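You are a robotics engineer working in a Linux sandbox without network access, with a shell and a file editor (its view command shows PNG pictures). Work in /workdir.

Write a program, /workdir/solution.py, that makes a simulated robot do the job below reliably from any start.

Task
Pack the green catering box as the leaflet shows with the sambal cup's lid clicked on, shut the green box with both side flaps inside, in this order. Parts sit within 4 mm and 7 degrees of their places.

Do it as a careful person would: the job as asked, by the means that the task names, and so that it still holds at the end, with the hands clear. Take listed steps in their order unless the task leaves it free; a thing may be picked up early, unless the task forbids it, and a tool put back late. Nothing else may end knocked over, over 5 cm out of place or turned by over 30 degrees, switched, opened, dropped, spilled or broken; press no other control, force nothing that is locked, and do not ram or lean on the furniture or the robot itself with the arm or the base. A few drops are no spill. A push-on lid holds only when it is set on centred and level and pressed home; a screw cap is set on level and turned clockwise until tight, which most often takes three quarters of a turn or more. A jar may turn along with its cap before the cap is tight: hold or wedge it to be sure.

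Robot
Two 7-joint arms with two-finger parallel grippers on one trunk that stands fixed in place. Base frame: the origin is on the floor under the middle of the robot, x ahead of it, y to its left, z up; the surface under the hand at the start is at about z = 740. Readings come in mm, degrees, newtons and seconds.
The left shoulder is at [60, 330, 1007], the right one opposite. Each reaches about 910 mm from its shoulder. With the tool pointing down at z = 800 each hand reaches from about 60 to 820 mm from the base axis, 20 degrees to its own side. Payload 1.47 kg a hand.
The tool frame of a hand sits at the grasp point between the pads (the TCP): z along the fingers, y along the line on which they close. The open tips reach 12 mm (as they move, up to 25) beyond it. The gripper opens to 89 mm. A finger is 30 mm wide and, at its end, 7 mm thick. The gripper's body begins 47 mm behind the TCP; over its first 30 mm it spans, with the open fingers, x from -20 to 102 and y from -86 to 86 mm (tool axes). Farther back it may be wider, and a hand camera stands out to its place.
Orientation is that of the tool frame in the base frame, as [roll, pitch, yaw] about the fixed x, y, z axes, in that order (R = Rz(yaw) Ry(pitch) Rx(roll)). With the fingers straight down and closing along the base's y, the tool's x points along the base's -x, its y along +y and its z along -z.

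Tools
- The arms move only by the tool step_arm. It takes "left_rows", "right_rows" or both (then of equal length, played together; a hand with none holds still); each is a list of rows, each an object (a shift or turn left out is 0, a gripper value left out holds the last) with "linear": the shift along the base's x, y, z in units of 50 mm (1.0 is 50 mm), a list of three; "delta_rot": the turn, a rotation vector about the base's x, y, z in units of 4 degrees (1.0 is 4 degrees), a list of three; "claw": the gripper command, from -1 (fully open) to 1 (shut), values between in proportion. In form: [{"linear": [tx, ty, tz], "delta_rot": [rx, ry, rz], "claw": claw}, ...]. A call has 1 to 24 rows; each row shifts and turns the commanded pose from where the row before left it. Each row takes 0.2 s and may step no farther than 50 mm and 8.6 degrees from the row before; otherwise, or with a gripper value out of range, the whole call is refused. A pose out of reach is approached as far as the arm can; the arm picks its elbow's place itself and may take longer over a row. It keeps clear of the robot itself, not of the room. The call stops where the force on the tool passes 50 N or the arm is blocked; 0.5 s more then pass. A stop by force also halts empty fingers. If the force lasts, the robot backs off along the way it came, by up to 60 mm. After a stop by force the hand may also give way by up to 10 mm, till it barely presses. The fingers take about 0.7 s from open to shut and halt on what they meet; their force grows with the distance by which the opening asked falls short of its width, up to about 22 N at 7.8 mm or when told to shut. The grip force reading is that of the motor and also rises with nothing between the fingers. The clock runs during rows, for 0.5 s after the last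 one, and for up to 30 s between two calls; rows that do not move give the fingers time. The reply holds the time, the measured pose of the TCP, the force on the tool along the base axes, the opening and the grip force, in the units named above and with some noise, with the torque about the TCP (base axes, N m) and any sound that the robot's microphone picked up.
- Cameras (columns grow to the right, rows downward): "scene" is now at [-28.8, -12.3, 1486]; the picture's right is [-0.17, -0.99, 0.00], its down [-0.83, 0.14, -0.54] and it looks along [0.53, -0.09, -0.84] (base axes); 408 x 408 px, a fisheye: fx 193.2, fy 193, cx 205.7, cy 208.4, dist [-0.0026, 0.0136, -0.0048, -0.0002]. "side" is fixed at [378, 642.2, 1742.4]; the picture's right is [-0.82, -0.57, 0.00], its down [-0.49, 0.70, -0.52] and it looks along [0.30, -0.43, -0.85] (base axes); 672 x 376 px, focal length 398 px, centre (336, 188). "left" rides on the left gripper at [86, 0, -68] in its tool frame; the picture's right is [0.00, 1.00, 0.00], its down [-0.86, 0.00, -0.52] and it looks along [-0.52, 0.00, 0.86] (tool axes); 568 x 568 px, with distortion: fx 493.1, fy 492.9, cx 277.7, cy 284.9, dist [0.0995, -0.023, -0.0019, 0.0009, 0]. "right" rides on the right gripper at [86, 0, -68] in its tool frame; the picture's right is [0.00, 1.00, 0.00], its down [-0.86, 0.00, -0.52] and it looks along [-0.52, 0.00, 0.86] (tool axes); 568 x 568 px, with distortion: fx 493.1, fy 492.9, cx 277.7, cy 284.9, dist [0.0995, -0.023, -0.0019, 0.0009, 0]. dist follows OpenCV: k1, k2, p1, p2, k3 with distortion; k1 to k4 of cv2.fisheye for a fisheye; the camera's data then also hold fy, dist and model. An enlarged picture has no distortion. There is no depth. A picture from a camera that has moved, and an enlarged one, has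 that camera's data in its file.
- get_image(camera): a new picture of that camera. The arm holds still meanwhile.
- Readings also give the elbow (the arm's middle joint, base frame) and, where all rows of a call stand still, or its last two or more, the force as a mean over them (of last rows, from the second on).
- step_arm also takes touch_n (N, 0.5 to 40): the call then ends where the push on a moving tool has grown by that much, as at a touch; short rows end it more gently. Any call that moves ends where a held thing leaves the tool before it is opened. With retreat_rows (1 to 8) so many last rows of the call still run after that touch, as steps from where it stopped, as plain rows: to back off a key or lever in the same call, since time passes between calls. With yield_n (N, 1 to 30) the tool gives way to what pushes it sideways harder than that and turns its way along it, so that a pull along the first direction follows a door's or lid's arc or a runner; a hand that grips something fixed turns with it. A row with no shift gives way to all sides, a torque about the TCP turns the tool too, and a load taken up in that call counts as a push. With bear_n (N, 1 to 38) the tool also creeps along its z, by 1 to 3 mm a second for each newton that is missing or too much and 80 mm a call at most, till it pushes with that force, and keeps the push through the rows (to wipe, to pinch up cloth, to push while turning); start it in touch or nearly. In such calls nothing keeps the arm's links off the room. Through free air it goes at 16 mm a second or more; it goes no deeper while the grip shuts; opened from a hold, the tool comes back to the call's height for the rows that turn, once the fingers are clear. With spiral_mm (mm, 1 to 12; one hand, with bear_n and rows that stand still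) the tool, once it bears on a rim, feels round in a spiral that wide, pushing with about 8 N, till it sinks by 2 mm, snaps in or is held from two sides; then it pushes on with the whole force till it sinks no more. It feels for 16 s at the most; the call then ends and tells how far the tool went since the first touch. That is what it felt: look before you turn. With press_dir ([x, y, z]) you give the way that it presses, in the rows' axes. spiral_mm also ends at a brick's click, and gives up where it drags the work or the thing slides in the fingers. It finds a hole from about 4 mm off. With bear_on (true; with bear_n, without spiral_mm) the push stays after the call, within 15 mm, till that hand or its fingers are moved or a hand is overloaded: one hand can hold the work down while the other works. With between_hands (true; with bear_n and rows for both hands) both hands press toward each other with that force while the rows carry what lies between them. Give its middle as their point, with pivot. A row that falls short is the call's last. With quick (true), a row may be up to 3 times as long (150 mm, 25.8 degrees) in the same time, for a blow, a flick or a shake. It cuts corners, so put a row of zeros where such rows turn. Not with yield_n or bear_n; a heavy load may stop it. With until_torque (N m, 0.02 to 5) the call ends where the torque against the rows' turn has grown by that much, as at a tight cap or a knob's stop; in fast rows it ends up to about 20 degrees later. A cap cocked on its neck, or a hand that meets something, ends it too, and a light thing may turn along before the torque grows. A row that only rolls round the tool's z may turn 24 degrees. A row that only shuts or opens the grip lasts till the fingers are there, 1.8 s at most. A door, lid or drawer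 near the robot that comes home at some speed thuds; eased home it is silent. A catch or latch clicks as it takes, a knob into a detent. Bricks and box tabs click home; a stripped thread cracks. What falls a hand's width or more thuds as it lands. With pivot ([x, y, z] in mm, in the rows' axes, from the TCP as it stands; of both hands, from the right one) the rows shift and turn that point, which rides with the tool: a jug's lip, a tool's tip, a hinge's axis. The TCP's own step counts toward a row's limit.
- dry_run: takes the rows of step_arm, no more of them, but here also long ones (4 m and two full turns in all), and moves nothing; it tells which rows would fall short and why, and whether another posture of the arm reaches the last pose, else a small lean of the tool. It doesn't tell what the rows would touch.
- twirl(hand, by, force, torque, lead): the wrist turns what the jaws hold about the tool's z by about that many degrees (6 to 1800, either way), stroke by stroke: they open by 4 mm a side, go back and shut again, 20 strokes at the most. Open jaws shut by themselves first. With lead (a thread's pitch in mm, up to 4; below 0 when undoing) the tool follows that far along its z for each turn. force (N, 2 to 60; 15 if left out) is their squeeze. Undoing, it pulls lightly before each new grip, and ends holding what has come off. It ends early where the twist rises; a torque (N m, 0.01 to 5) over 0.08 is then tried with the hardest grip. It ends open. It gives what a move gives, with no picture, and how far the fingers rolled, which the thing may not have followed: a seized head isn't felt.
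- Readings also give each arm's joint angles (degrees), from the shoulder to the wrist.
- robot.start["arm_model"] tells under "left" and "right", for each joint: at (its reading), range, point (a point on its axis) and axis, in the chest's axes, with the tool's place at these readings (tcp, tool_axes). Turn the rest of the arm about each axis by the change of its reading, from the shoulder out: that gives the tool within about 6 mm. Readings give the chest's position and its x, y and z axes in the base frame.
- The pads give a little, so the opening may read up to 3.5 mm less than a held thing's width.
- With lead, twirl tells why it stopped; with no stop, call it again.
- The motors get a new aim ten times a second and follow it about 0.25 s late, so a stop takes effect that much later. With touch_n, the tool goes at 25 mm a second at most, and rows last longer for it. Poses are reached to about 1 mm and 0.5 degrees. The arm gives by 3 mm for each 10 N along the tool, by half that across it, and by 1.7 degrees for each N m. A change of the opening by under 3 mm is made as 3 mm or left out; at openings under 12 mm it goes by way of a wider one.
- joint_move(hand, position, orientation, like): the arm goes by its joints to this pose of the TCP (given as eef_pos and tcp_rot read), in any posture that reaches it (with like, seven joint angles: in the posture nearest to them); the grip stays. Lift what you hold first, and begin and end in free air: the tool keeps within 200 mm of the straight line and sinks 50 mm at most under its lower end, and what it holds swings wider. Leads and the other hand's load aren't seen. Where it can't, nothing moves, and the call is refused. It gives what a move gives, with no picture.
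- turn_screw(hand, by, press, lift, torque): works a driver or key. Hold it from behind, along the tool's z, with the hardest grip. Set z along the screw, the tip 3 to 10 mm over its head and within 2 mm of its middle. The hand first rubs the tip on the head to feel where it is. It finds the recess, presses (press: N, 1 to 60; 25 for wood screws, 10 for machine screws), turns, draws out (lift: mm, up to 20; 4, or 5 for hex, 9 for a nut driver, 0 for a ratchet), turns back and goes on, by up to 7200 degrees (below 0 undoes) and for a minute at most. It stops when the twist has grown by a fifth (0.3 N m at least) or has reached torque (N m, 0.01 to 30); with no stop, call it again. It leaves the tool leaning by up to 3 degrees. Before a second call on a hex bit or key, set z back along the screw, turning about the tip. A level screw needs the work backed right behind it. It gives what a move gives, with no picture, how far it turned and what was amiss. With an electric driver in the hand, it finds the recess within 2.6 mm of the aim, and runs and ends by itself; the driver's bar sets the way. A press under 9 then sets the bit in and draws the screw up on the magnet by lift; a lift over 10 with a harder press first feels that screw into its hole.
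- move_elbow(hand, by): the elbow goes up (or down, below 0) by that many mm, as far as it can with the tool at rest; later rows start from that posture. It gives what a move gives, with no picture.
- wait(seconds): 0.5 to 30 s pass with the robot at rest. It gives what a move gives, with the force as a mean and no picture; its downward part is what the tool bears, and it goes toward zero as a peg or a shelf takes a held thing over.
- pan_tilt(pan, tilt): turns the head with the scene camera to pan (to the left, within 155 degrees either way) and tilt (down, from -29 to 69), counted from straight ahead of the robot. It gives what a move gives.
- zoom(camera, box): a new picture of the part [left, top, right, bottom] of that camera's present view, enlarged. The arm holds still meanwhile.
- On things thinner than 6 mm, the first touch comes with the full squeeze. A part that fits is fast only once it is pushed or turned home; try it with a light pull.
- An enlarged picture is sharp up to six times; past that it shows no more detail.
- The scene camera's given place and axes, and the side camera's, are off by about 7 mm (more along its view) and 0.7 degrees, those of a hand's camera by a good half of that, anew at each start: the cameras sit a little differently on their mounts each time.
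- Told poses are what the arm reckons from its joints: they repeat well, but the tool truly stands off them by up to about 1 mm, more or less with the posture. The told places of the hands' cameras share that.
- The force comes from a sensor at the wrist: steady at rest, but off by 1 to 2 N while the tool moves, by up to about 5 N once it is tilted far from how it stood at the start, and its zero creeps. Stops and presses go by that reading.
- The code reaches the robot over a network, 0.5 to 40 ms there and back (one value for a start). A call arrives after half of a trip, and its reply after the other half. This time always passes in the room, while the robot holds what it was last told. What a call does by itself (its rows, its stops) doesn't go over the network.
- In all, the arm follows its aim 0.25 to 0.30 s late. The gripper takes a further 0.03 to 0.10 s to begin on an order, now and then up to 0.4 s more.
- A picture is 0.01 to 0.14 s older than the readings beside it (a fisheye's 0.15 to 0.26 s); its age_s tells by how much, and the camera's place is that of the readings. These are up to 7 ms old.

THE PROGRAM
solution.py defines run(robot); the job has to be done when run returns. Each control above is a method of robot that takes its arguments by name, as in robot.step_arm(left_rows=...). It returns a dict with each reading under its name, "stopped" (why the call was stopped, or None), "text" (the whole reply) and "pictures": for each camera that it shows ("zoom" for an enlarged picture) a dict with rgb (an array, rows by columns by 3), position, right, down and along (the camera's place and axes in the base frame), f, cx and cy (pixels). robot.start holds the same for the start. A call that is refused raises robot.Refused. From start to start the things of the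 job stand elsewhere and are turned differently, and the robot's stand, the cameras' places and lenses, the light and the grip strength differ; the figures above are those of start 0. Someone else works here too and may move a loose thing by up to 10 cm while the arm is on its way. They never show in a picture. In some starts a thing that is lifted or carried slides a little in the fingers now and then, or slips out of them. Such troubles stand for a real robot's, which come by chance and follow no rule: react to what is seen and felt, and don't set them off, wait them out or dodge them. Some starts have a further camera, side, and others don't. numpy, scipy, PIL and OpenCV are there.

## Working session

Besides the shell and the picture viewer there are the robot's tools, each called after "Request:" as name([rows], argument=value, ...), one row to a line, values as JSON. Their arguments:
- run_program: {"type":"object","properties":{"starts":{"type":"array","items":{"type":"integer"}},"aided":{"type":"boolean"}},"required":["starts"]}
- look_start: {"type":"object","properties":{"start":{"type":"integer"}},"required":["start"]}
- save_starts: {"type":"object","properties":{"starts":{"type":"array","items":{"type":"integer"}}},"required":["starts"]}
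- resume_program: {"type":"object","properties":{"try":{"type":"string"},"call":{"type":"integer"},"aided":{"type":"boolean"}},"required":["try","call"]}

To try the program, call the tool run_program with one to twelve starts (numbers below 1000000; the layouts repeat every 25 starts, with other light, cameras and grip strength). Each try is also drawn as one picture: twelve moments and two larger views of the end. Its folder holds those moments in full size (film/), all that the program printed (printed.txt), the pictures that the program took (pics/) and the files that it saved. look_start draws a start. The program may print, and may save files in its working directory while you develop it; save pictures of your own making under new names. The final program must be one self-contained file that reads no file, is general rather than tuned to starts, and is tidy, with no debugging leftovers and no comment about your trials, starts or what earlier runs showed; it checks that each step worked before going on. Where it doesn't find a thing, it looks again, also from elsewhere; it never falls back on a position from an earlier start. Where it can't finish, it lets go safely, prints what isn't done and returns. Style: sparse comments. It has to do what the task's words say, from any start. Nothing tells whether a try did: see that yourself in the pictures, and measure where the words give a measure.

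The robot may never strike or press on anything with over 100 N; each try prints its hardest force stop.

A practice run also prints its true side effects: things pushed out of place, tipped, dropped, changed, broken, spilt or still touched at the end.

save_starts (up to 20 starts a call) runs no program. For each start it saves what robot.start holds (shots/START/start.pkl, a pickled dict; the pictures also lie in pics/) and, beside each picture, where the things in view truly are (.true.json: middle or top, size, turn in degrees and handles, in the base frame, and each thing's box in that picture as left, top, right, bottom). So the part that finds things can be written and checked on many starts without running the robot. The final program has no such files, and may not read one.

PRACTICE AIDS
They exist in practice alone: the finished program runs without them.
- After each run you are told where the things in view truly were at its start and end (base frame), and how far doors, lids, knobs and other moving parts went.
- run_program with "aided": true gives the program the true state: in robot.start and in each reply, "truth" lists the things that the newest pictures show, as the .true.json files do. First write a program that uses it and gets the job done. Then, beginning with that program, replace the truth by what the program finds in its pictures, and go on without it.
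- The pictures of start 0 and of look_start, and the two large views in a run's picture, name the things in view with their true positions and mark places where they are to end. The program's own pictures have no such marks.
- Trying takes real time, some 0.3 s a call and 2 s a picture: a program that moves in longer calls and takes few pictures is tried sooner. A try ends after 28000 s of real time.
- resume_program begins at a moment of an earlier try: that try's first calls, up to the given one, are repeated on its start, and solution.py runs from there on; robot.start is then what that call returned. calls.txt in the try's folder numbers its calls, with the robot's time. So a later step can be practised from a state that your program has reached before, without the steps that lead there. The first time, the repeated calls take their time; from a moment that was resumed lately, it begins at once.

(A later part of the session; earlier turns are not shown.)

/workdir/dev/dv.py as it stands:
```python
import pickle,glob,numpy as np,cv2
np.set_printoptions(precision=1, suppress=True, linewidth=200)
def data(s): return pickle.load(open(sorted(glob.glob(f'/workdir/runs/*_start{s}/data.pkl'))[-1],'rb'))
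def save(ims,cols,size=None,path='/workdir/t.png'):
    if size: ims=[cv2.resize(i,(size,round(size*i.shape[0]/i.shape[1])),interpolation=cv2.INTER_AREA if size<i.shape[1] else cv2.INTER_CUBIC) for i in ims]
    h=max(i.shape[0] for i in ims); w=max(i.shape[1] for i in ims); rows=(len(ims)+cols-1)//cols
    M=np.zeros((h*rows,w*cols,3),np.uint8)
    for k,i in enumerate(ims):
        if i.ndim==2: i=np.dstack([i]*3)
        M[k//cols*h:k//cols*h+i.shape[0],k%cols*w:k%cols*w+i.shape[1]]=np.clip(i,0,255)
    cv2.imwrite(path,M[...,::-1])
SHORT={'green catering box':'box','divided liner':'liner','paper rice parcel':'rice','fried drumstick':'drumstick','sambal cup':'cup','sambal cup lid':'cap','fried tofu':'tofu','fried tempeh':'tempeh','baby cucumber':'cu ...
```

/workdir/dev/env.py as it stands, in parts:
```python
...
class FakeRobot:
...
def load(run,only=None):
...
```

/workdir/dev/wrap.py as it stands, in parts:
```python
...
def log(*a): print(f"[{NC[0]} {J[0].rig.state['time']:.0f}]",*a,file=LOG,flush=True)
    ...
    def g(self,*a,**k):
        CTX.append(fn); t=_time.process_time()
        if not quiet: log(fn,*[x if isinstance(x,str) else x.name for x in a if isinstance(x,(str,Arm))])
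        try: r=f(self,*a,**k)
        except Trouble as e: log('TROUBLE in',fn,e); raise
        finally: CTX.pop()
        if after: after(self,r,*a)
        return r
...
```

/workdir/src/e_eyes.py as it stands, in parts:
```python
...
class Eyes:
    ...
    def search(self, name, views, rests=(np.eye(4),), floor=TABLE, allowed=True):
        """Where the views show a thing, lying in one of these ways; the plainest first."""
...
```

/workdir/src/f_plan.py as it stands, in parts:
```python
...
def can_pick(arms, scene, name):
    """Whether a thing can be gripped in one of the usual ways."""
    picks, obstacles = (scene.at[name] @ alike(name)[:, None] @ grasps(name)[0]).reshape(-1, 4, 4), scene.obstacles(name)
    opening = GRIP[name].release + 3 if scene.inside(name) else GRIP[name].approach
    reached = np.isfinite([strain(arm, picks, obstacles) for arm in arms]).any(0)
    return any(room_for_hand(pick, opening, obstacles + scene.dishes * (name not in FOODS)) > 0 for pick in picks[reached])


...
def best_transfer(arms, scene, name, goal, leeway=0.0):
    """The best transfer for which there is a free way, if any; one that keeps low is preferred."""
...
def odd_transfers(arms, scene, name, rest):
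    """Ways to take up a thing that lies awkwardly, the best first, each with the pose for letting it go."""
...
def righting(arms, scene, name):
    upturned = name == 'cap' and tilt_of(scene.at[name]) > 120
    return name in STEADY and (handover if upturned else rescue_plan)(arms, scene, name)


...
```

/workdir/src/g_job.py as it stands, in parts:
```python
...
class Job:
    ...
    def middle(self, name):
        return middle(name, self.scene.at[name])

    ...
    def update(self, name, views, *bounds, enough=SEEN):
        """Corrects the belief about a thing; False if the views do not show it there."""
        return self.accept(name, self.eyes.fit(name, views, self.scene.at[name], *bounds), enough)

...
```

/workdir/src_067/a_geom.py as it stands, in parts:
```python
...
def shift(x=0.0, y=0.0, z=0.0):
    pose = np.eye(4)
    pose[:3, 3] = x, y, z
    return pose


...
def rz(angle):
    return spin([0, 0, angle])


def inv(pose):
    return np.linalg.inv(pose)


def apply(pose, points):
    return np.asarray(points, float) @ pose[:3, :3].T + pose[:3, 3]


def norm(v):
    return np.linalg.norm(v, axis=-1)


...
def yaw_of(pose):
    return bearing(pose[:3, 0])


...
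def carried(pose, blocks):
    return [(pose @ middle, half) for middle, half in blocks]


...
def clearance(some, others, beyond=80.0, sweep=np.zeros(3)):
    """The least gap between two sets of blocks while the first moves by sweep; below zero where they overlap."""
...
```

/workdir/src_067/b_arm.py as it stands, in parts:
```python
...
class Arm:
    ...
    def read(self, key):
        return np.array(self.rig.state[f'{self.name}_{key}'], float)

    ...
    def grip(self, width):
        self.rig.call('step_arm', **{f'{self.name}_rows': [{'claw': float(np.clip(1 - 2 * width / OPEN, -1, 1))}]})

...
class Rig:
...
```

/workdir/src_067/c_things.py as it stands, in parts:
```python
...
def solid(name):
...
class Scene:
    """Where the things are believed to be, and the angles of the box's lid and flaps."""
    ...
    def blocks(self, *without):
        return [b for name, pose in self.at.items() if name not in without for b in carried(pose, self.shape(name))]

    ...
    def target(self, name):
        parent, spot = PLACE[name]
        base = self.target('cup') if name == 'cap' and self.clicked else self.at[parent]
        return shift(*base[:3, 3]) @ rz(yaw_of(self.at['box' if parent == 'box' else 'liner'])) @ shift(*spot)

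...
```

```bash
cd /workdir; cat > /tmp/t2.py <<'EOF'
import glob,re,collections
out=collections.defaultdict(list)
for f in sorted(glob.glob('runs/0[3-6]*/log.txt')):
    L=open(f).read().split('\n'); tr={}
    try:
        for l in open(f.replace('log.txt','trace.txt')):
            p=l.split(); tr[int(p[0])]=p[4]
    except Exception as e: pass
    cur=None
    for l in L:
        m=re.match(r'\[(\d+) \d+\] +(.*)',l)
        if not m: continue
        c,t=int(m[1]),m[2]
        if t.startswith('take '): name=t.split()[1]; cur=[]; ev=False
        elif cur is not None:
            if t.startswith('STOP') and 'left the tool' in t: ev=True
            elif t.startswith('grip '):
                p=t.split(); cur.append((float(p[1]),float(p[2]),float(p[3]),ev,tr.get(c,'')[:-1],f[5:-8].replace('_start','/'))); ev=False
            elif t.startswith('took') or t.startswith('TROUBLE'):
                out[name]+=cur; cur=None
import numpy as np
for n,sq in (('rice',50),('drumstick',36.5),('tempeh',17.5),('cucumber',22.5),('cup',36),('cap',37)):
    a=[g for g in out[n] if g[0]==sq]; w=np.array([g[1] for g in a]); F=np.array([g[2] for g in a])
    print(n,len(a),'events',sum(g[3] for g in a),'w',np.percentile(w,[0,10,50,90,100]),'F',np.percentile(F,[0,10,50,90,100]),collections.Counter(g[4] for g in a).most_common(8))
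    print('   ',[g for g in a if g[3] or (n not in('cup','cap') and g[2]>9)][:14])
EOF
python3 /tmp/t2.py | cut -c1-900
```

```text
rice 142 events 0 w [50.2 51.5 52.  52.1 52.4] F [0.5  4.11 4.9  6.29 7.8 ] [('1.0', 53), ('', 20), ('1.1', 20), ('1.3', 13), ('1.2', 10), ('1.6', 8), ('1.8', 6), ('1.5', 5)]
    []
drumstick 136 events 0 w [36.7 38.3 38.4 38.9 38.9] F [0.   3.65 4.6  6.55 8.  ] [('1.0', 49), ('1.1', 23), ('1.2', 21), ('1.3', 18), ('', 10), ('1.8', 4), ('1.7', 3), ('1.5', 3)]
    []
tempeh 106 events 0 w [19.2 19.5 19.6 20.  20.2] F [3.1  4.25 5.4  6.85 8.9 ] [('1.0', 43), ('1.1', 14), ('1.2', 14), ('1.3', 12), ('', 6), ('1.5', 5), ('1.6', 4), ('1.4', 3)]
    []
cucumber 129 events 0 w [23.2  23.8  24.1  24.72 28.4 ] F [ 2.    3.    4.1   6.64 14.5 ] [('1.0', 50), ('1.1', 22), ('1.2', 20), ('', 8), ('1.3', 8), ('1.6', 6), ('1.5', 4), ('1.7', 3)]
    [(22.5, 25.1, 11.0, False, '1.2', '042/21'), (22.5, 24.0, 10.6, False, '1.0', '048/35'), (22.5, 23.2, 10.4, False, '1.0', '057/72'), (22.5, 27.1, 11.5, False, '1.9', '067/133'), (22.5, 27.6, 10.9, False, '5.7', '067/133'), (22.5, 28.4, 14.5, False, '5.6', '067/138')]
cup 137 events 0 w [38.4 39.2 39.6 39.7 39.8] F [ 4.   6.3 18.1 18.7 21.3] [('1.0', 33), ('1.2', 27), ('', 20), ('1.3', 16), ('1.1', 12), ('1.4', 10), ('1.5', 8), ('5.6', 4)]
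    []
cap 148 events 0 w [42.9 44.4 44.8 44.9 45. ] F [16.6  19.37 22.4  27.6  28.  ] [('1.7', 30), ('1.8', 29), ('1.6', 28), ('', 25), ('1.5', 18), ('1.9', 8), ('1.0', 5), ('1.2', 3)]
    []
```

```bash
cd /workdir; cat >> /tmp/t2.py <<'EOF'
print()
print(sorted((g[2],g[1],g[4],g[5]) for g in out['cup'] if g[0]==36)[:30])
print(sorted((g[2],g[1],g[4],g[5]) for g in out['cup'] if g[0]==36)[-5:])
for n,sq in (('rice',50),('tempeh',17.5),('cucumber',22.5),('drumstick',36.5)):
    a=[g for g in out[n] if g[0]==sq and g[4]]
    print(n,[(g[1],g[2],g[4]) for g in a if float(g[4])>1.45][:16]); print('  low',sorted((g[1],g[2],g[4]) for g in a)[:5])
EOF
python3 /tmp/t2.py | tail -10 | cut -c1-1100; grep -h "take.*wait" -B1 runs/067_start13[0-2]/trace.txt | cut -c1-40,85-150 | head -5; grep -h "bring" runs/067_start130/trace.txt | sed -E 's/\[[^]]*\]//g' | head -40 | paste - - - -
```

```text
[(4.0, 38.4, '1.0', '055/43'), (5.0, 39.7, '1.0', '055/43'), (5.1, 39.7, '1.1', '065/119'), (5.3, 39.7, '5.6', '057/43'), (5.3, 39.8, '1.0', '065/127'), (5.4, 39.6, '', '033/0'), (5.6, 39.7, '5.6', '053/43'), (5.9, 39.3, '1.0', '065/117'), (5.9, 39.5, '1.1', '036/2'), (6.0, 39.6, '', '033/0'), (6.1, 39.6, '', '033/6'), (6.2, 39.2, '5.6', '036/2'), (6.2, 39.6, '', '033/4'), (6.3, 39.1, '1.0', '036/11'), (6.3, 39.6, '5.6', '062/102'), (6.4, 39.5, '', '033/2'), (6.4, 39.7, '1.1', '063/119'), (6.9, 39.5, '1.0', '057/69'), (16.0, 39.7, '2.0', '044/24'), (16.4, 39.3, '', '032/5'), (16.5, 39.6, '', '032/5'), (16.5, 39.6, '', '033/5'), (16.5, 39.7, '1.5', '056/60'), (16.8, 39.3, '', '033/5'), (16.9, 39.6, '1.5', '055/52'), (17.2, 39.6, '', '033/5'), (17.3, 39.6, '1.1', '057/67'), (17.3, 39.7, '1.4', '063/120'), (17.3, 39.8, '1.0', '053/38'), (17.5, 39.6, '1.7', '047/27')]
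[(19.0, 39.7, '1.6', '048/43'), (19.1, 39.7, '1.0', '044/3'), (19.4, 39.2, '', '033/3'), (20.7, 39.7, '1.6', '040/11'), (21.3, 39.6, '', '033/0')]
rice [(52.1, 5.6, '1.8'), (51.5, 6.8, '1.6'), (52.1, 5.0, '1.5'), (52.0, 5.7, '1.9'), (52.1, 5.4, '1.5'), (52.0, 5.6, '1.6'), (51.5, 6.6, '1.5'), (51.5, 6.8, '1.5'), (51.5, 6.6, '1.8'), (52.1, 4.9, '1.6'), (52.1, 4.2, '1.6'), (52.0, 5.6, '1.7'), (51.4, 6.5, '1.8'), (51.7, 6.9, '1.7'), (51.5, 7.7, '1.6'), (52.0, 6.4, '1.6')]
  low [(51.1, 4.2, '1.3'), (51.2, 4.4, '1.0'), (51.3, 6.9, '1.1'), (51.4, 6.5, '1.8'), (51.5, 6.3, '1.0')]
tempeh [(19.6, 7.2, '1.6'), (19.5, 5.4, '1.9'), (19.6, 5.8, '1.9'), (19.6, 5.9, '1.5'), (19.6, 7.8, '1.5'), (19.9, 4.3, '1.5'), (19.6, 7.3, '1.6'), (19.5, 4.9, '1.6'), (19.5, 5.4, '1.7'), (19.5, 5.9, '1.6'), (19.5, 5.4, '1.5'), (19.7, 7.9, '1.5')]
  low [(19.2, 5.5, '1.0'), (19.2, 5.8, '1.2'), (19.2, 6.4, '1.0'), (19.3, 5.4, '1.0'), (19.4, 3.9, '1.0')]
cucumber [(24.0, 4.7, '1.5'), (24.1, 3.8, '1.7'), (24.7, 7.4, '1.6'), (24.5, 4.7, '1.6'), (24.1, 3.6, '1.6'), (23.6, 3.2, '1.6'), (23.9, 3.0, '1.7'), (23.9, 3.0, '1.5'), (24.0, 4.1, '1.7'), (23.9, 3.3, '1.8'), (24.8, 5.3, '1.6'), (24.1, 4.0, '1.5'), (23.6, 5.0, '1.5'), (24.0, 4.3, '2.0'), (26.4, 8.8, '1.9'), (27.1, 11.5, '1.9')]
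  low [(23.2, 10.4, '1.0'), (23.3, 2.6, '1.6'), (23.5, 3.6, '1.1'), (23.5, 8.4, '1.2'), (23.6, 2.5, '1.2')]
drumstick [(38.3, 5.0, '1.9'), (38.5, 5.4, '1.8'), (38.5, 6.0, '1.8'), (38.4, 7.0, '1.7'), (38.4, 5.9, '1.7'), (38.3, 6.0, '1.5'), (38.5, 5.6, '1.8'), (38.4, 5.7, '1.5'), (38.4, 6.5, '1.7'), (38.3, 6.8, '1.5'), (38.5, 5.6, '1.8')]
  low [(36.7, 0.0, '1.0'), (37.2, 0.7, '0.9'), (37.2, 0.8, '1.0'), (37.2, 1.0, '1.0'), (37.2, 1.7, '1.2')]
142 pack/take step_ 1 1.0s l [722.1 281. g3.8 F[ 0.4 -0.3  1.1]
143 pack/take wait 0 1.1s
--
199 pack/take step_ 1 1.1s l [729.3 372..6 F[-0.2  0.6  0.7]
200 pack/take wait 0 1.0s
30 set_aside/bring step_ 6 1.8s l   w2.2 g23.9 F	31 set_aside/bring step_ 8 2.2s l   w2.2 g24.1 F	33 set_aside/bring step_ 7 2.1s l   w2.2 g23.9 F	51 set_box/bring step_ 6 1.7s r   w1.4 g24.1 F
52 set_box/bring step_ 17 4.1s r   w1.4 g23.7 F	53 set_box/bring joint 0 1.2s r   w1.4 g23.5 F	54 set_box/bring step_ 13 3.2s r   w1.4 g24.2 F	55 set_box/bring joint 0 1.0s r   w1.4 g23.6 F
57 set_box/bring step_ 7 2.1s r   w1.4 g23.5 F	115 pack/bring step_ 6 1.8s l   w2.2 g23.5 F	116 pack/bring step_ 15 3.7s l   w2.2 g24.5 F	119 pack/bring step_ 7 2.1s l   w2.2 g24.6 F
120 pack/bring step_ 3 1.2s l   w2.2 g24.2 F	121 pack/bring step_ 3 1.2s l   w2.2 g23.7 F	144 pack/bring step_ 6 1.8s l   w38.9 g3.9 F	145 pack/bring step_ 24 5.5s l   w38.9 g4.0 F
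146 pack/bring joint 0 1.1s l   w38.9 g3.3 F	148 pack/bring step_ 6 2.0s l   w38.9 g4.0 F	150 pack/bring step_ 3 1.5s l   w38.9 g4.4 F	151 pack/bring step_ 3 1.2s l   w38.9 g3.9 F
152 pack/bring step_ 3 1.2s l   w38.9 g3.5 F	201 pack/bring step_ 6 1.8s l   w51.8 g5.0 F	202 pack/bring step_ 16 3.9s l   w51.8 g4.5 F	203 pack/bring joint 0 1.2s l   w51.8 g4.5 F
204 pack/bring step_ 19 4.4s l   w51.8 g4.5 F	205 pack/bring joint 0 1.2s l   w51.8 g5.0 F	207 pack/bring step_ 7 2.3s l   w51.8 g4.5 F	252 pack/bring step_ 6 1.8s r   w39.6 g18.1 F
253 pack/bring step_ 22 5.1s r   w39.6 g18.1 F	254 pack/bring joint 0 1.2s r   w39.6 g18.1 F	255 pack/bring step_ 9 2.4s r   w39.6 g18.1 F	256 pack/bring joint 0 1.1s r   w39.6 g17.6 F
258 pack/bring step_ 7 2.4s r   w39.6 g18.0 F	260 pack/bring step_ 3 1.6s r   w39.6 g18.2 F	282 pack/bring step_ 6 1.8s r   w44.6 g22.2 F	283 pack/bring step_ 19 4.5s r   w44.6 g22.4 F
284 pack/bring joint 0 1.0s r   w44.6 g22.4 F	286 pack/bring step_ 6 2.2s r   w44.6 g22.0 F	288 pack/bring step_ 3 1.3s r   w44.6 g22.6 F	332 pack/bring step_ 6 1.8s r   w23.8 g1.0 F
```

```bash
cd /workdir; for d in runs/053_start64 runs/053_start41 runs/055_start52 runs/067_start130; do echo $d; n=$(grep -m1 "left the tool" $d/log.txt | head -1 >/dev/null; grep -B1 -E "grip 2[0-9.]+ .*" $d/log.txt | grep "left the tool" | head -1 | sed -E 's/^\[([0-9]+).*/\1/'); awk -v n=$n '$1>=n-5 && $1<=n+2' $d/trace.txt | sed -E 's/\[-?[0-9]+, [^]]*\]//' | cut -c1-130; done; grep -h "TEXT" runs/067_start131/log.txt | cut -c1-250 | head; sed -n 279,283p runs/067_start131/calls.txt | cut -c1-300
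```

```text
runs/053_start64
311 pack/take step_ 1 0.8s r [ 834.5 -273.6  787. ]  w44.4 g0.0 F[-0.7  0.8 -0.8]
312 pack/take step_ 1 0.7s r [ 835.1 -274.4  788.4]  w44.4 g0.0 F[-0.4  1.1 -0.9]
314 pack/take step_ 1 1.0s r [ 835.1 -274.3  788.3]  w25.6 g0.4 F[-0.6  0.9 -0.9]
315 pack/take wait 0 1.1s
316 pack/take step_ 1 1.5s r [ 835.1 -274.2  788.5]  w23.7 g0.1 F[-0.3  1.1 -0.8]
317 pack/take wait 0 1.0s
318 pack/take step_ 1 0.9s r [ 835.2 -274.2  788.8]  w21.6 g2.2 F[-0.2  1.2 -0.6]
runs/053_start41
670 pack/take step_ 1 1.1s r [ 694.4 -195.   784. ]  w26.0 g0.0 F[-0.2 -0.7  0.1]
671 pack/take wait 0 1.0s
672 pack/take step_ 1 1.2s r [ 694.4 -195.6  783.5]  w24.4 g0.2 F[-0.2 -0.5 -0.1]
673 pack/take wait 0 1.0s
674 pack/take step_ 1 1.6s r [ 694.3 -195.7  783.6]  w23.2 g0.1 F[-0.2 -0.7  0. ]
675 pack/take wait 0 1.0s
676 pack/take step_ 1 1.0s r [ 694.4 -195.7  783.9]  w21.6 g1.7 F[-0.1 -0.7  0.3]
runs/055_start52
360 pack/take step_ 3 1.1s r [ 638.8 -286.1  783.8]  w43.6 g0.0 F[-0.1  1.2 -0.4]
361 pack/take step_ 3 1.1s r [ 638.8 -286.1  783.8]  w43.6 g0.1 F[-0.2  1.2 -0.4]
363 pack/take step_ 1 1.0s r [ 638.8 -286.1  782.8]  w26.0 g0.5 F[ 0.   1.4 -0.3]
364 pack/take wait 0 1.0s
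365 pack/take step_ 1 1.4s r [ 638.7 -286.2  783. ]  w24.0 g0.0 F[ 0.   1.3 -0.3]
366 pack/take wait 0 1.0s
367 pack/take step_ 1 1.2s r [ 638.8 -286.3  783.4]  w22.0 g2.0 F[-0.1  1.1  0.1]
runs/067_start130
325 pack/take step_ 3 1.2s r [ 704.5 -254.1  828.1]  w43.6 g0.1 F[-0.3  0.2 -0.3]
326 pack/take step_ 7 2.8s r [ 705.2 -254.1  783.8]  w43.6 g0.0 F[-0.1  0.3  0.1]
328 pack/take step_ 1 1.1s r [ 705.3 -254.   784. ]  w25.9 g0.4 F[-0.1  0.2  0.2]
329 pack/take wait 0 1.1s
330 pack/take step_ 1 1.2s r [ 705.2 -254.   783.3]  w23.8 g0.6 F[-0.2  0.   0.1]
331 pack/take wait 0 1.0s
332 pack/bring step_ 6 1.8s r [ 705.3 -254.1  851.5]  w23.8 g1.0 F[-0.1  0.  -0.5]
[248 363] TEXT step_arm heard: snap
[552 813] TEXT step_arm heard: thud
[553 814] TEXT step_arm heard: thud
[556 820] TEXT step_arm heard: thud
[583 876] TEXT step_arm heard: thud
279 400.9 s step_arm
280 401.9 s wait
281 403.1 s step_arm
282 404.1 s wait
283 405.9 s step_arm
```

```bash
cd /workdir; cat > /tmp/s.py <<'EOF'
import glob,re,numpy as np
def vec(s): return np.array([float(x) for x in re.findall(r'-?\d+\.?\d*',s)])
n=0
for f in sorted(glob.glob('runs/05[3-7]*/log.txt')+glob.glob('runs/06[2357]*/log.txt')):
    for l in open(f):
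        m=re.search(r"SLIP (\w+) (\[.*?\]) from (\[.*?\]) at (\[.*?\]) lies (\[.*?\]) (\S+) tilt (\S+) (\[.*?\]) box (\[.*?\])",l)
        if m and 'rescue' not in m[2]:
            a,b,c,bx=vec(m[3]),vec(m[4]),vec(m[5]),vec(m[9]); d=c[:2]-bx
            print(f[5:-8].replace('_start','/'),m[1],'IN ' if abs(d[0])<72 and abs(d[1])<108 and m[1] not in('box',) else '   ',d.round(),'tilt',m[7],'gone',round(np.linalg.norm((c-a)[:2])),end=' | ' if n%2==0 else '\n'); n+=1
EOF
python3 /tmp/s.py
```

```text
053/41 tofu     [ 195. -203.] tilt 0 gone 13 | 053/52 tofu     [ 271. -286.] tilt 0 gone 1
053/55 liner     [-107.  242.] tilt 0 gone 0 | 053/55 cup     [  -4. -120.] tilt 0 gone 392
053/55 cucumber     [  88. -227.] tilt 0 gone 156 | 055/43 cup     [-117. -189.] tilt 85 gone 334
055/66 cup     [-101. -101.] tilt 0 gone 396 | 055/66 cucumber     [ 174. -146.] tilt 0 gone 34
055/66 cucumber     [ -65. -192.] tilt 98 gone 245 | 055/70 cucumber     [-28. 201.] tilt 179 gone 499
055/70 cucumber     [-28. 200.] tilt 179 gone 1 | 056/41 cucumber     [ 252. -428.] tilt 76 gone 326
056/65 cup     [ -97. -119.] tilt 0 gone 108 | 056/65 cucumber     [ -35. -154.] tilt 0 gone 440
057/41 rice     [203. 432.] tilt 0 gone 8 | 057/71 cap     [  73. -284.] tilt 180 gone 297
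057/73 liner     [ 51. 311.] tilt 0 gone 62 | 062/100 liner     [  1. 250.] tilt 0 gone 98
062/100 liner     [  0. 228.] tilt 0 gone 22 | 062/108 cup     [  14. -243.] tilt 0 gone 150
062/108 cucumber     [78. -0.] tilt 77 gone 306 | 062/109 drumstick     [ 26. 171.] tilt 74 gone 298
062/109 drumstick     [ 43. 227.] tilt 0 gone 10 | 062/109 cup     [337. -44.] tilt 0 gone 40
062/109 tofu     [ -19. -190.] tilt 0 gone 238 | 063/110 rice     [130. 213.] tilt 82 gone 119
063/111 cucumber     [ 147. -231.] tilt 0 gone 154 | 063/112 drumstick     [273. 222.] tilt 0 gone 2
063/112 cap     [ -36. -172.] tilt 0 gone 255 | 063/119 box     [12. 20.] tilt 0 gone 37
063/119 cap     [  40. -253.] tilt 0 gone 1 | 063/119 tempeh     [ 365. -169.] tilt 90 gone 40
065/110 tofu     [ 283. -377.] tilt 0 gone 1 | 065/117 cucumber     [ 251. -176.] tilt 0 gone 20
065/117 cucumber     [239.  20.] tilt 0 gone 196 | 065/119 box     [ 0. 10.] tilt 0 gone 64
065/119 cucumber     [347. -54.] tilt 0 gone 3 | 065/119 cucumber     [224. -80.] tilt 102 gone 126
065/122 liner     [-37. 213.] tilt 0 gone 7 | 065/122 rice     [-44. 228.] tilt 0 gone 336
065/122 tofu     [ 337. -357.] tilt 0 gone 0 | 065/122 cucumber     [ 240. -359.] tilt 77 gone 94
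065/127 rice     [104. 257.] tilt 0 gone 280 | 065/127 tempeh     [ 173. -292.] tilt 179 gone 105
065/128 liner     [-33. 282.] tilt 0 gone 32 | 065/128 drumstick     [233. 257.] tilt 1 gone 4
067/133 box     [ 1. 13.] tilt 0 gone 12 | 067/133 cucumber IN  [-54. -30.] tilt 18 gone 373
067/138 cucumber IN  [-11. -94.] tilt 64 gone 230 | 067/142 liner     [ -5. 234.] tilt 0 gone 6
```

```bash
cd /workdir; cat dev/env.py | head -40; cat dev/p12.py | head -40; ls runs/067_start138/*.pkl runs/067_start133/*.pkl; grep -n "def hand_blocks" -A16 src/a_geom.py; grep -n "def clearance" -A28 src/a_geom.py
```

```text
import sys,time; sys.path.insert(0,'/workdir/dev')
from dv import *
import os
exec(''.join(open(f'/workdir/src/{n}').read() for n in sorted(os.listdir('/workdir/src')) if n.endswith('.py')))
np.set_printoptions(precision=1, suppress=True, linewidth=200)
STARTS=(0,1,2,4,5,8,10,14,15,17,18)
class FakeRobot:
    def __init__(s,start): s.start=start
def setup(k):
    d=data(k); rig=Rig(FakeRobot(d['start'])); views={}
    for s in d['shots']:
        arm=getattr(rig,s['hand']); rig.state[arm.name+'_grip_width']=s['width']
        v=views[SHORT.get(s['tag'],s['tag']),s['hand'][0]]=View(arm,s['pic']); v.near=[]
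    T={SHORT[n]:shift(*t['centre'][:2],t['foot_top_z'][0])@rz(t['yaw']) for n,t in d['truth'].items() if n in SHORT}
    return rig,views,T
def balance(rig,V):
    for a in rig.arms:
        px=np.concatenate([v.raw[:350:4,::4].reshape(-1,3) for key,v in V.items() if v.arm is a and key[0].startswith('sur')])+1
        a.grey=(np.median(px/px[:,1:2],0)*np.median(px[:,1])).astype(np.float32)
def draw(v,parts,im=None,z=1,col=(255,0,255),cover=(),common=False):
    if im is None: im=cv2.resize(((np.asarray(v.picture['rgb'])/255.)**0.8*255).astype(np.uint8),None,fx=z,fy=z,interpolation=cv2.INTER_CUBIC)
    a,b,s,n=v.outline(parts,4 if z==1 else 2,common=common); P=np.vstack(parts); P=P[a]+s*(P[b]-P[a]); uv=v.project(P)[~hidden(list(cover),P,v.camera[:3,3])]
    for u in ((uv+0.5)*z-0.5).round().astype(int):
        if 0<=u[0]<im.shape[1] and 0<=u[1]<im.shape[0]: im[u[1]:u[1]+1+(z>2),u[0]:u[0]+1+(z>2)]=col
    return im
def crop(v,P,half,im,z):
    u=(v.project(P)*z).astype(int); h=half*z; im=np.pad(im,((h,h),(h,h),(0,0))); u=np.clip(u,0,568*z-1); return im[u[1]:u[1]+2*h,u[0]:u[0]+2*h]
def calibrated(k):
    rig,V,T=setup(k); balance(rig,V); f=f'/workdir/data/cal{k}.npy'
    if os.path.exists(f): x=np.load(f)
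    else:
        sc=Scene(); sc.at=T; ft=[]; terms=[]
        for key,v in V.items():
            i=0 if v.arm is rig.left else 6
            def cam(x,v=v,i=i): return nudged(v.tool@v.arm.told_mount,x[i:i+6])
            terms.append((v,'box',v.fingers(),lambda x,cam=cam:(cam(x),[apply(T['box']@shift(x[12],x[13],0)@rz(x[14]),p) for p in box_form(105+x[15],[0,0])])))
            terms.append((v,'liner',v.fingers()+sc.blocks('liner'),lambda x,cam=cam:(cam(x),[apply(T['liner']@shift(x[16],x[17],0)@rz(x[18]),FORMS['liner'][0])])))
            if key[0].startswith('sur'): ft.append((v,'fingers',carried(v.tool,[finger_blocks(v.width)[i] for i in (1,6)]),lambda x,v=v,cam=cam:(cam(x),[apply(v.tool,p) for p in pad_form(v.width)])))
        x,q,n=adjust(ft,np.zeros(12),[3,3,5,.3,.3,.3]*2,[45,30,15,6,3,3])
        x,q,n=adjust(terms+ft,np.r_[x,np.zeros(7)],[5,5,8,1,1,1]*2+[3,3,1,2]+[3,3,1],[10,6,3,3]); np.save(f,x)
exec(open('/workdir/dev/env.py').read())
import pickle
d=pickle.load(open('runs/062_start108/rescue_596.pkl','rb')); rig=Rig(FakeRobot(d['start'])); rig.wall=d['wall']; sc=Scene(); vars(sc).update(d['scene']); name=d['name']
print(sc.at['box'][:2,3],yaw_of(sc.at['box']),sc.hinges,apply(inv(sc.at['box']),sc.at[name][:3,3]),yaw_of(sc.at[name]))
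def test(sc,name,tag):
    n=[0]
    def free(scene): n[0]+=1; return scene.stands(name) and can_pick(rig.arms,scene,name) or righting(rig.arms,scene,name)
    t=time.time()
    if free(sc): print(tag,'free'); return
    p=drag_plan(rig.arms,sc,free)
    print(tag,f'{time.time()-t:.0f}s',n[0],p and (p[0].arm.name,round(p[0].cost),p[0].grasp[:3,3].round().tolist(),p[1][:2,3],round(yaw_of(p[1]))),flush=True)
test(sc,name,'108')
B=sc.at['box']
for nm,rest in (('cucumber',np.eye(4)),('tempeh',ry(90)),('cup',ry(85))):
  for x,y,yaw in ((0,79,0),(60,80,0),(-112,30,90),(112,-20,90),(0,-79,0)):
    s=copy.deepcopy(sc); s.at.pop('cucumber'); w={'cucumber':0,'tempeh':3,'cup':6}[nm]; s.clicked=False
    s.at[nm]=laid(nm,B@shift(x+np.sign(x)*w*(yaw>0),y+np.sign(y)*w*(yaw==0))@rz(yaw+90*(nm=='tempeh'))@shift(*-middle(nm,rest))@rest,TABLE); test(s,nm,f'{nm} {x} {y}')
runs/067_start133/rescue_266.pkl
runs/067_start133/rescue_536.pkl
runs/067_start133/rescue_573.pkl
runs/067_start133/rescue_616.pkl
runs/067_start133/rescue_682.pkl
runs/067_start133/rescue_747.pkl
runs/067_start133/rescue_771.pkl
runs/067_start133/shots.pkl
runs/067_start133/state_138.pkl
runs/067_start133/state_165.pkl
runs/067_start133/state_235.pkl
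runs/067_start133/state_266.pkl
runs/067_start133/state_363.pkl
runs/067_start133/state_467.pkl
runs/067_start133/state_500.pkl
runs/067_start138/rescue_486.pkl
runs/067_start138/rescue_554.pkl
runs/067_start138/rescue_591.pkl
runs/067_start138/rescue_626.pkl
runs/067_start138/rescue_660.pkl
runs/067_start138/rescue_694.pkl
runs/067_start138/shots.pkl
runs/067_start138/state_110.pkl
runs/067_start138/state_166.pkl
runs/067_start138/state_201.pkl
runs/067_start138/state_252.pkl
runs/067_start138/state_304.pkl
runs/067_start138/state_379.pkl
runs/067_start138/state_450.pkl
180:def hand_blocks(width):
181-    return finger_blocks(width) + BODY
121:def clearance(some, others, beyond=80.0, sweep=np.zeros(3)):
122-    """The least gap between two sets of blocks while the first moves by sweep; below zero where they overlap."""
123-    if not some or not others:
124-        return beyond
125-    (a, half_a), (b, half_b) = stacked(some), stacked(others)
126-    offset = a[:, None, :3, 3] + sweep / 2 - b[:, :3, 3]
127-    i, j = np.nonzero(distances(a[:, :3, 3] + sweep / 2, others) - norm(half_a)[:, None] - norm(sweep) / 2 < beyond)
128-    if not len(i):
129-        return beyond
130-    a, b = a[i, :3, :3].transpose(0, 2, 1), b[j, :3, :3].transpose(0, 2, 1)
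131-    axes = [a, b, np.cross(a[:, :, None], b[:, None]).reshape(-1, 9, 3)]
132-    axes = np.concatenate(axes + [np.cross(np.hstack([a, b]), sweep)] if sweep.any() else axes, 1)
133-    spans = np.concatenate([a * half_a[i, :, None], b * half_b[j, :, None], offset[i, j, None]], 1)
134-    reach = np.abs(unit(axes) @ spans.transpose(0, 2, 1))
135-    gap = reach[..., 6] - reach[..., :6].sum(-1) - np.abs(unit(axes) @ sweep) / 2
136-    return min(beyond, np.where(norm(axes) > 1e-3, gap, -1e3).max(1).min())
137-
138-
139-def hidden(blocks, points, eye):
140-    """Which points are covered by the blocks, seen from eye."""
141-    if not blocks:
142-        return np.zeros(len(points), bool)
143-    middles, half = stacked(blocks)
144-    local = (np.vstack([eye, points]) - middles[:, None, :3, 3]) @ middles[:, :3, :3]
145-    start, half = local[:, :1], half[:, None]
146-    ray = local[:, 1:] - start + 1e-9
147-    a, b = (-half - start) / ray, (half - start) / ray
148-    enter, leave = np.minimum(a, b).max(-1), np.maximum(a, b).min(-1)
149-    return ((enter < leave) & (leave > 0) & (enter < 1 - 3 / norm(points - eye))).any(0)
```

```bash
cd /workdir; cat > /tmp/v.py <<'EOF'
import pickle,cv2,numpy as np
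ims=[]
for run,idx in (('067_start138',(106,108)),('067_start133',(128,130))):
    S=pickle.load(open(f'runs/{run}/shots.pkl','rb'))['shots']
    for i in idx: ims.append(cv2.imdecode(S[i]['pic']['rgb'],1)[84:484,84:484,::-1])
cv2.imwrite('t.png',np.vstack([np.hstack(ims[:2]),np.hstack(ims[2:])]))
EOF
timeout 100 python3 /tmp/v.py
```

```text
(no output)
```

View /workdir/t.png

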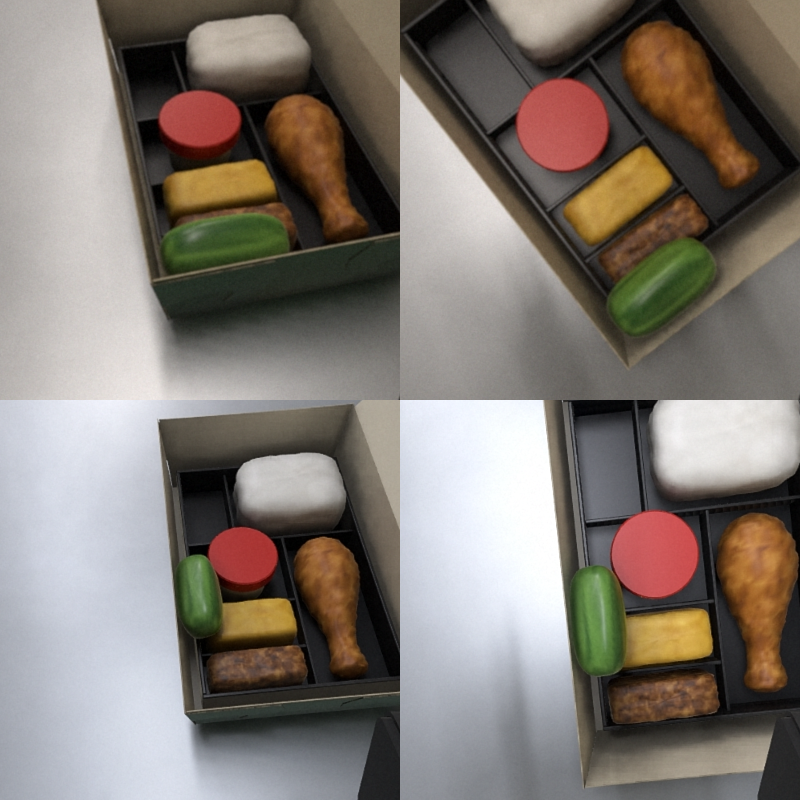

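```bash
cd /workdir; sed -n 160,181p src/a_geom.py; grep -A12 -m1 "RESCUE cucumber" runs/067_start139/log.txt | cut -c1-150; grep "took right 0/44\|took.* 44\|grip 5[0-9]" runs/067_start139/log.txt | tail -12; grep "pack/rescue\|rescue/take" runs/067_start139/trace.txt | grep "step_ 1 " | sed -E 's/\[-?[0-9]+, [^]]*\]//' | sed -n 2,12p
```

```text
def finger_blocks(width):
    y, z = width / 2, tip(width)
    knuckle = np.interp(width, [0, 27, OPEN], [50, 64, 86])
    parts = []
    for s in (1, -1):
        parts += [block((-15, 15), (s * y, s * (y + 7)), (z - 40, z)),
                  block((-9, 9), (s * (y + 6), s * (y + 14)), (z - 42, z - 10)),
                  block((-11, 11), (s * (y + 2), s * (y + 17.5)), (z - 54, z - 40)),
                  block((-11, 11), (s * (y + 2), s * (y + 17.5 + knuckle) / 2), (-45, z - 52)),
                  block((-11, 11), (0, s * knuckle), (-85, np.interp(width, [0, OPEN], [-36, -45])))]
    return parts


BODY = [block((-28, 28), (-52, 52), (-85, -47)), block((-38, 38), (-52, 52), (-155, -85)),
        block((-58, -30), (-16, 16), (-120, -82)), block((30, 111), (-22, 22), (-102, -62)),
        block((-48, 48), (-48, 48), (-290, -155))]


def hand_blocks(width):
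    return finger_blocks(width) + BODY
[510 784]   RESCUE cucumber 1s right cost 44 pick 48/44 place 60/42 tilt 2 at [ 719.8 -120.4  740. ] w 54/73 out [0. 0. 1.]
[510 784] take cucumber
[514 790]   fit cucumber [135] 0.95 moved 2.9 err [0.9 1.3 0.5] -0.1 
[517 793]   fit cucumber [136, 135] 0.73 moved 2.4 err [ 1.4 -1.   0.5] 0.7 
[521 798]   fit cucumber [137] 0.93 moved 0.2 err [ 1.4 -1.2  0.5] 0.1 
[522 799]   grip 51.499972343444824 52.9 3.4
[523 800]   took right 270/44 cost 44 width 52.9 force 3.1
[523 800] bring right
[524 802] STOP step_arm stopped in row 3 (right hand): the held thing left the tool; the commanded pose is now the measured one l[-6,-18,0,103,13,96,8
[527 803]   SLIP cucumber ['pack', 'rescue', 'bring'] from [ 869.6 -219.3  744. ] at [ 869.4 -219.6  782.1] lies [869.0, -219.0, 756.0] -44.0 tilt 0 [
[527 803] TROUBLE in bring the cucumber slipped out of the fingers
[527 803] TROUBLE in rescue the cucumber slipped out of the fingers
[527 803] TROUBLE in pack the cucumber slipped out of the fingers
[222 366]   grip 50 52.1 4.9
[246 395]   grip 50 52.4 4.4
[356 571]   took right 210/0 cost 21 width 44.8 force 23.6
[522 799]   grip 51.499972343444824 52.9 3.4
[523 800]   took right 270/44 cost 44 width 52.9 force 3.1
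[561 855]   grip 51.499972343444824 52.9 4.6
[600 911]   grip 51.499972343444824 53.2 4.5
[638 968]   grip 51.499972343444824 53.2 2.8
[678 1025]   grip 51.499972343444824 54.0 3.8
522 rescue/take step_ 1 1.8s r [ 863.8 -225.9  776.6]  w52.9 g3.4 F[1.2 0.4 0.2]
552 rescue/take step_ 1 1.0s r [ 769.1 -281.2  919.4]  w72.8 g0.0 F[1.5 0.1 0.6]
561 rescue/take step_ 1 1.2s r [ 863.3 -224.4  776.4]  w52.9 g4.6 F[1.2 0.1 0.6]
591 rescue/take step_ 1 1.0s r [ 770.4 -279.   918.9]  w72.8 g0.2 F[1.6 0.4 0.6]
600 rescue/take step_ 1 1.0s r [ 862.9 -221.5  776.5]  w53.2 g4.5 F[1.1 0.4 0.5]
631 rescue/take step_ 1 1.0s r [ 771.  -277.2  919.4]  w72.8 g0.1 F[1.7 0.  0.6]
638 rescue/take step_ 1 1.0s r [ 862.  -218.8  776.1]  w53.2 g2.8 F[1.3 0.3 0.4]
669 rescue/take step_ 1 1.0s r [ 770.8 -276.4  919. ]  w72.8 g0.0 F[1.6 0.1 0.5]
678 rescue/take step_ 1 1.0s r [ 865.  -213.1  776.4]  w54.0 g3.8 F[1.1 0.  0.4]
```

View /workdir/start0/pics/000_side.png

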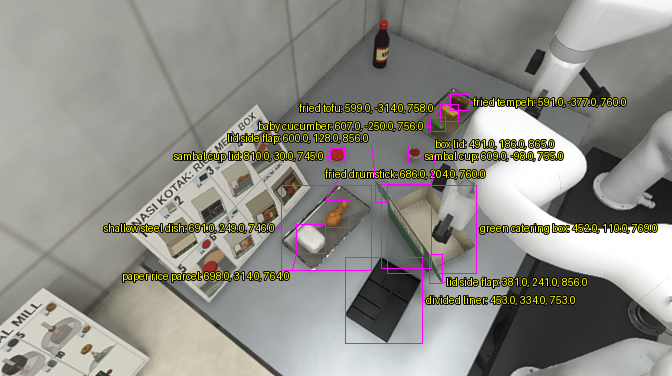

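```bash
cd /workdir; cat > /tmp/s2.py <<'EOF'
import glob,re,numpy as np
def vec(s): return np.array([float(x) for x in re.findall(r'-?\d+\.?\d*',s)])
o=[]
for f in sorted(glob.glob('runs/0[456]*/log.txt')):
    for l in open(f):
        m=re.search(r"SLIP cucumber (\[.*?\]) from (\[.*?\]) at (\[.*?\]) lies (\[.*?\]) (\S+) tilt (\S+)",l)
        if m:
            a,b,c=vec(m[2]),vec(m[3]),vec(m[4])
            if np.linalg.norm((b-a)[:2])>15: o.append(f"{f[5:-8].replace('_start','/')} {(c-b)[:2].round()} y{m[5]} t{m[6]}")
print(*o,sep=' | ')
EOF
python3 /tmp/s2.py
cat > dev/p14.py <<'EOF'
exec(open('/workdir/dev/env.py').read())
import pickle
for run,k in (('067_start138',486),('067_start133',536)):
    d=pickle.load(open(f'runs/{run}/rescue_{k}.pkl','rb')); rig=Rig(FakeRobot(d['start'])); rig.wall=d['wall']; sc=Scene(); vars(sc).update(d['scene']); name=d['name']
    B=sc.at['box']; print(run,B[:2,3],yaw_of(B),apply(inv(B),middle(name,sc.at[name])))
    ways=odd_transfers(rig.arms,sc,name,np.eye(4))
    for w,r in ways[:6]: G=sc.at[name]@w.grasp; print('  ',w.arm.name,round(w.cost),round(w.grip.width),round(w.grip.approach),'lean',round(np.degrees(np.arcsin(G[2,0]))),'roll',round(np.degrees(np.arcsin(G[2,1]))),w.grasp[:3,3])
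    if len(sys.argv)>1:
      for x in (100,50,0,-50):
        row=''
        for y in (-84,-95,-110,-130,-160):
            for yaw in (0,45,90,135):
                s=copy.deepcopy(sc); s.at[name]=B@shift(x,y,0)@rz(yaw)
                if clearance(carried(s.at[name],solid(name)),s.blocks(name),5)<0: row+='x'; continue
                row+='D' if best_transfer(rig.arms,s,name,s.target(name)) else 'p' if can_pick(rig.arms,s,name) else 'r' if righting(rig.arms,s,name) else '-'
            row+=' '
        print(x,row,flush=True)
EOF
export OMP_NUM_THREADS=1 OPENBLAS_NUM_THREADS=1; timeout 500 python3 dev/p14.py 1
```

```text
040/20 [-2. -2.] y79.0 t0 | 042/21 [ 89. -46.] y-114.0 t77 | 042/21 [  53. -117.] y63.0 t74 | 044/22 [-50. -73.] y-179.0 t179 | 044/24 [  15. -115.] y12.0 t0 | 044/3 [ 47. -42.] y43.0 t0 | 044/7 [-14.  53.] y72.0 t98 | 053/55 [63. 11.] y14.0 t0 | 055/66 [  -5. -108.] y-98.0 t98 | 055/70 [ -6. 132.] y-69.0 t179 | 056/41 [  64. -178.] y18.0 t76 | 056/65 [ -0. -60.] y90.0 t0 | 062/108 [-94. 202.] y91.0 t77 | 063/111 [23. -2.] y-98.0 t0 | 065/117 [  5. -55.] y77.0 t0 | 065/119 [-66.  22.] y-162.0 t102 | 065/122 [ 100. -116.] y62.0 t77 | 067/133 [-17. -66.] y90.0 t18 | 067/138 [ 14. -47.] y16.0 t64 | 067/139 [ 72. -58.] y-49.0 t0
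067_start138 [434.1  34.6] -74.82639470545138 [ 87.2 -35.5  42.2]
   right 22 25 44 lean 0 roll 0 [-0.9  0.  30.5]
   left 29 25 44 lean 0 roll 0 [-0.9  0.  30.5]
   right 31 25 44 lean 0 roll 0 [-1.2  0.  35.5]
   left 38 25 44 lean 0 roll 0 [-1.2  0.  35.5]
   left 38 25 44 lean 0 roll 0 [-0.9  0.  30.5]
   right 39 25 44 lean 0 roll 0 [-0.9  0.  30.5]
100 -rxx rrpp pppp pppp pppp 
50 -xxx r-p- pppp pppp pppp 
0 -xxx r-pr pppp pppp pppp 
-50 -xxx r-p- pppp pppp pppp 
067_start133 [465.9 -71.6] -89.7483233759397 [ 30.2 -54.7  41.8]
   right 29 25 44 lean 0 roll 0 [-1.8  0.  35.4]
   right 29 25 44 lean -20 roll 0 [-2.4  0.  30.1]
   right 31 25 44 lean -20 roll 0 [-2.8 -0.  34.1]
   right 35 25 44 lean -20 roll 0 [-3.2  0.  39.1]
   right 37 25 44 lean -30 roll 0 [-5.9  0.  34.5]
   right 38 25 44 lean -20 roll 0 [-0.7  0.  34.3]
100 -rxx rrDp DDDD DDDD DDDD 
50 -xxx r-D- DDDD DDDD DDDD 
0 -xxx r-D- DDDD DDDD DDDD 
-50 -xxx r-D- DDDD DDDD DDDD 
```

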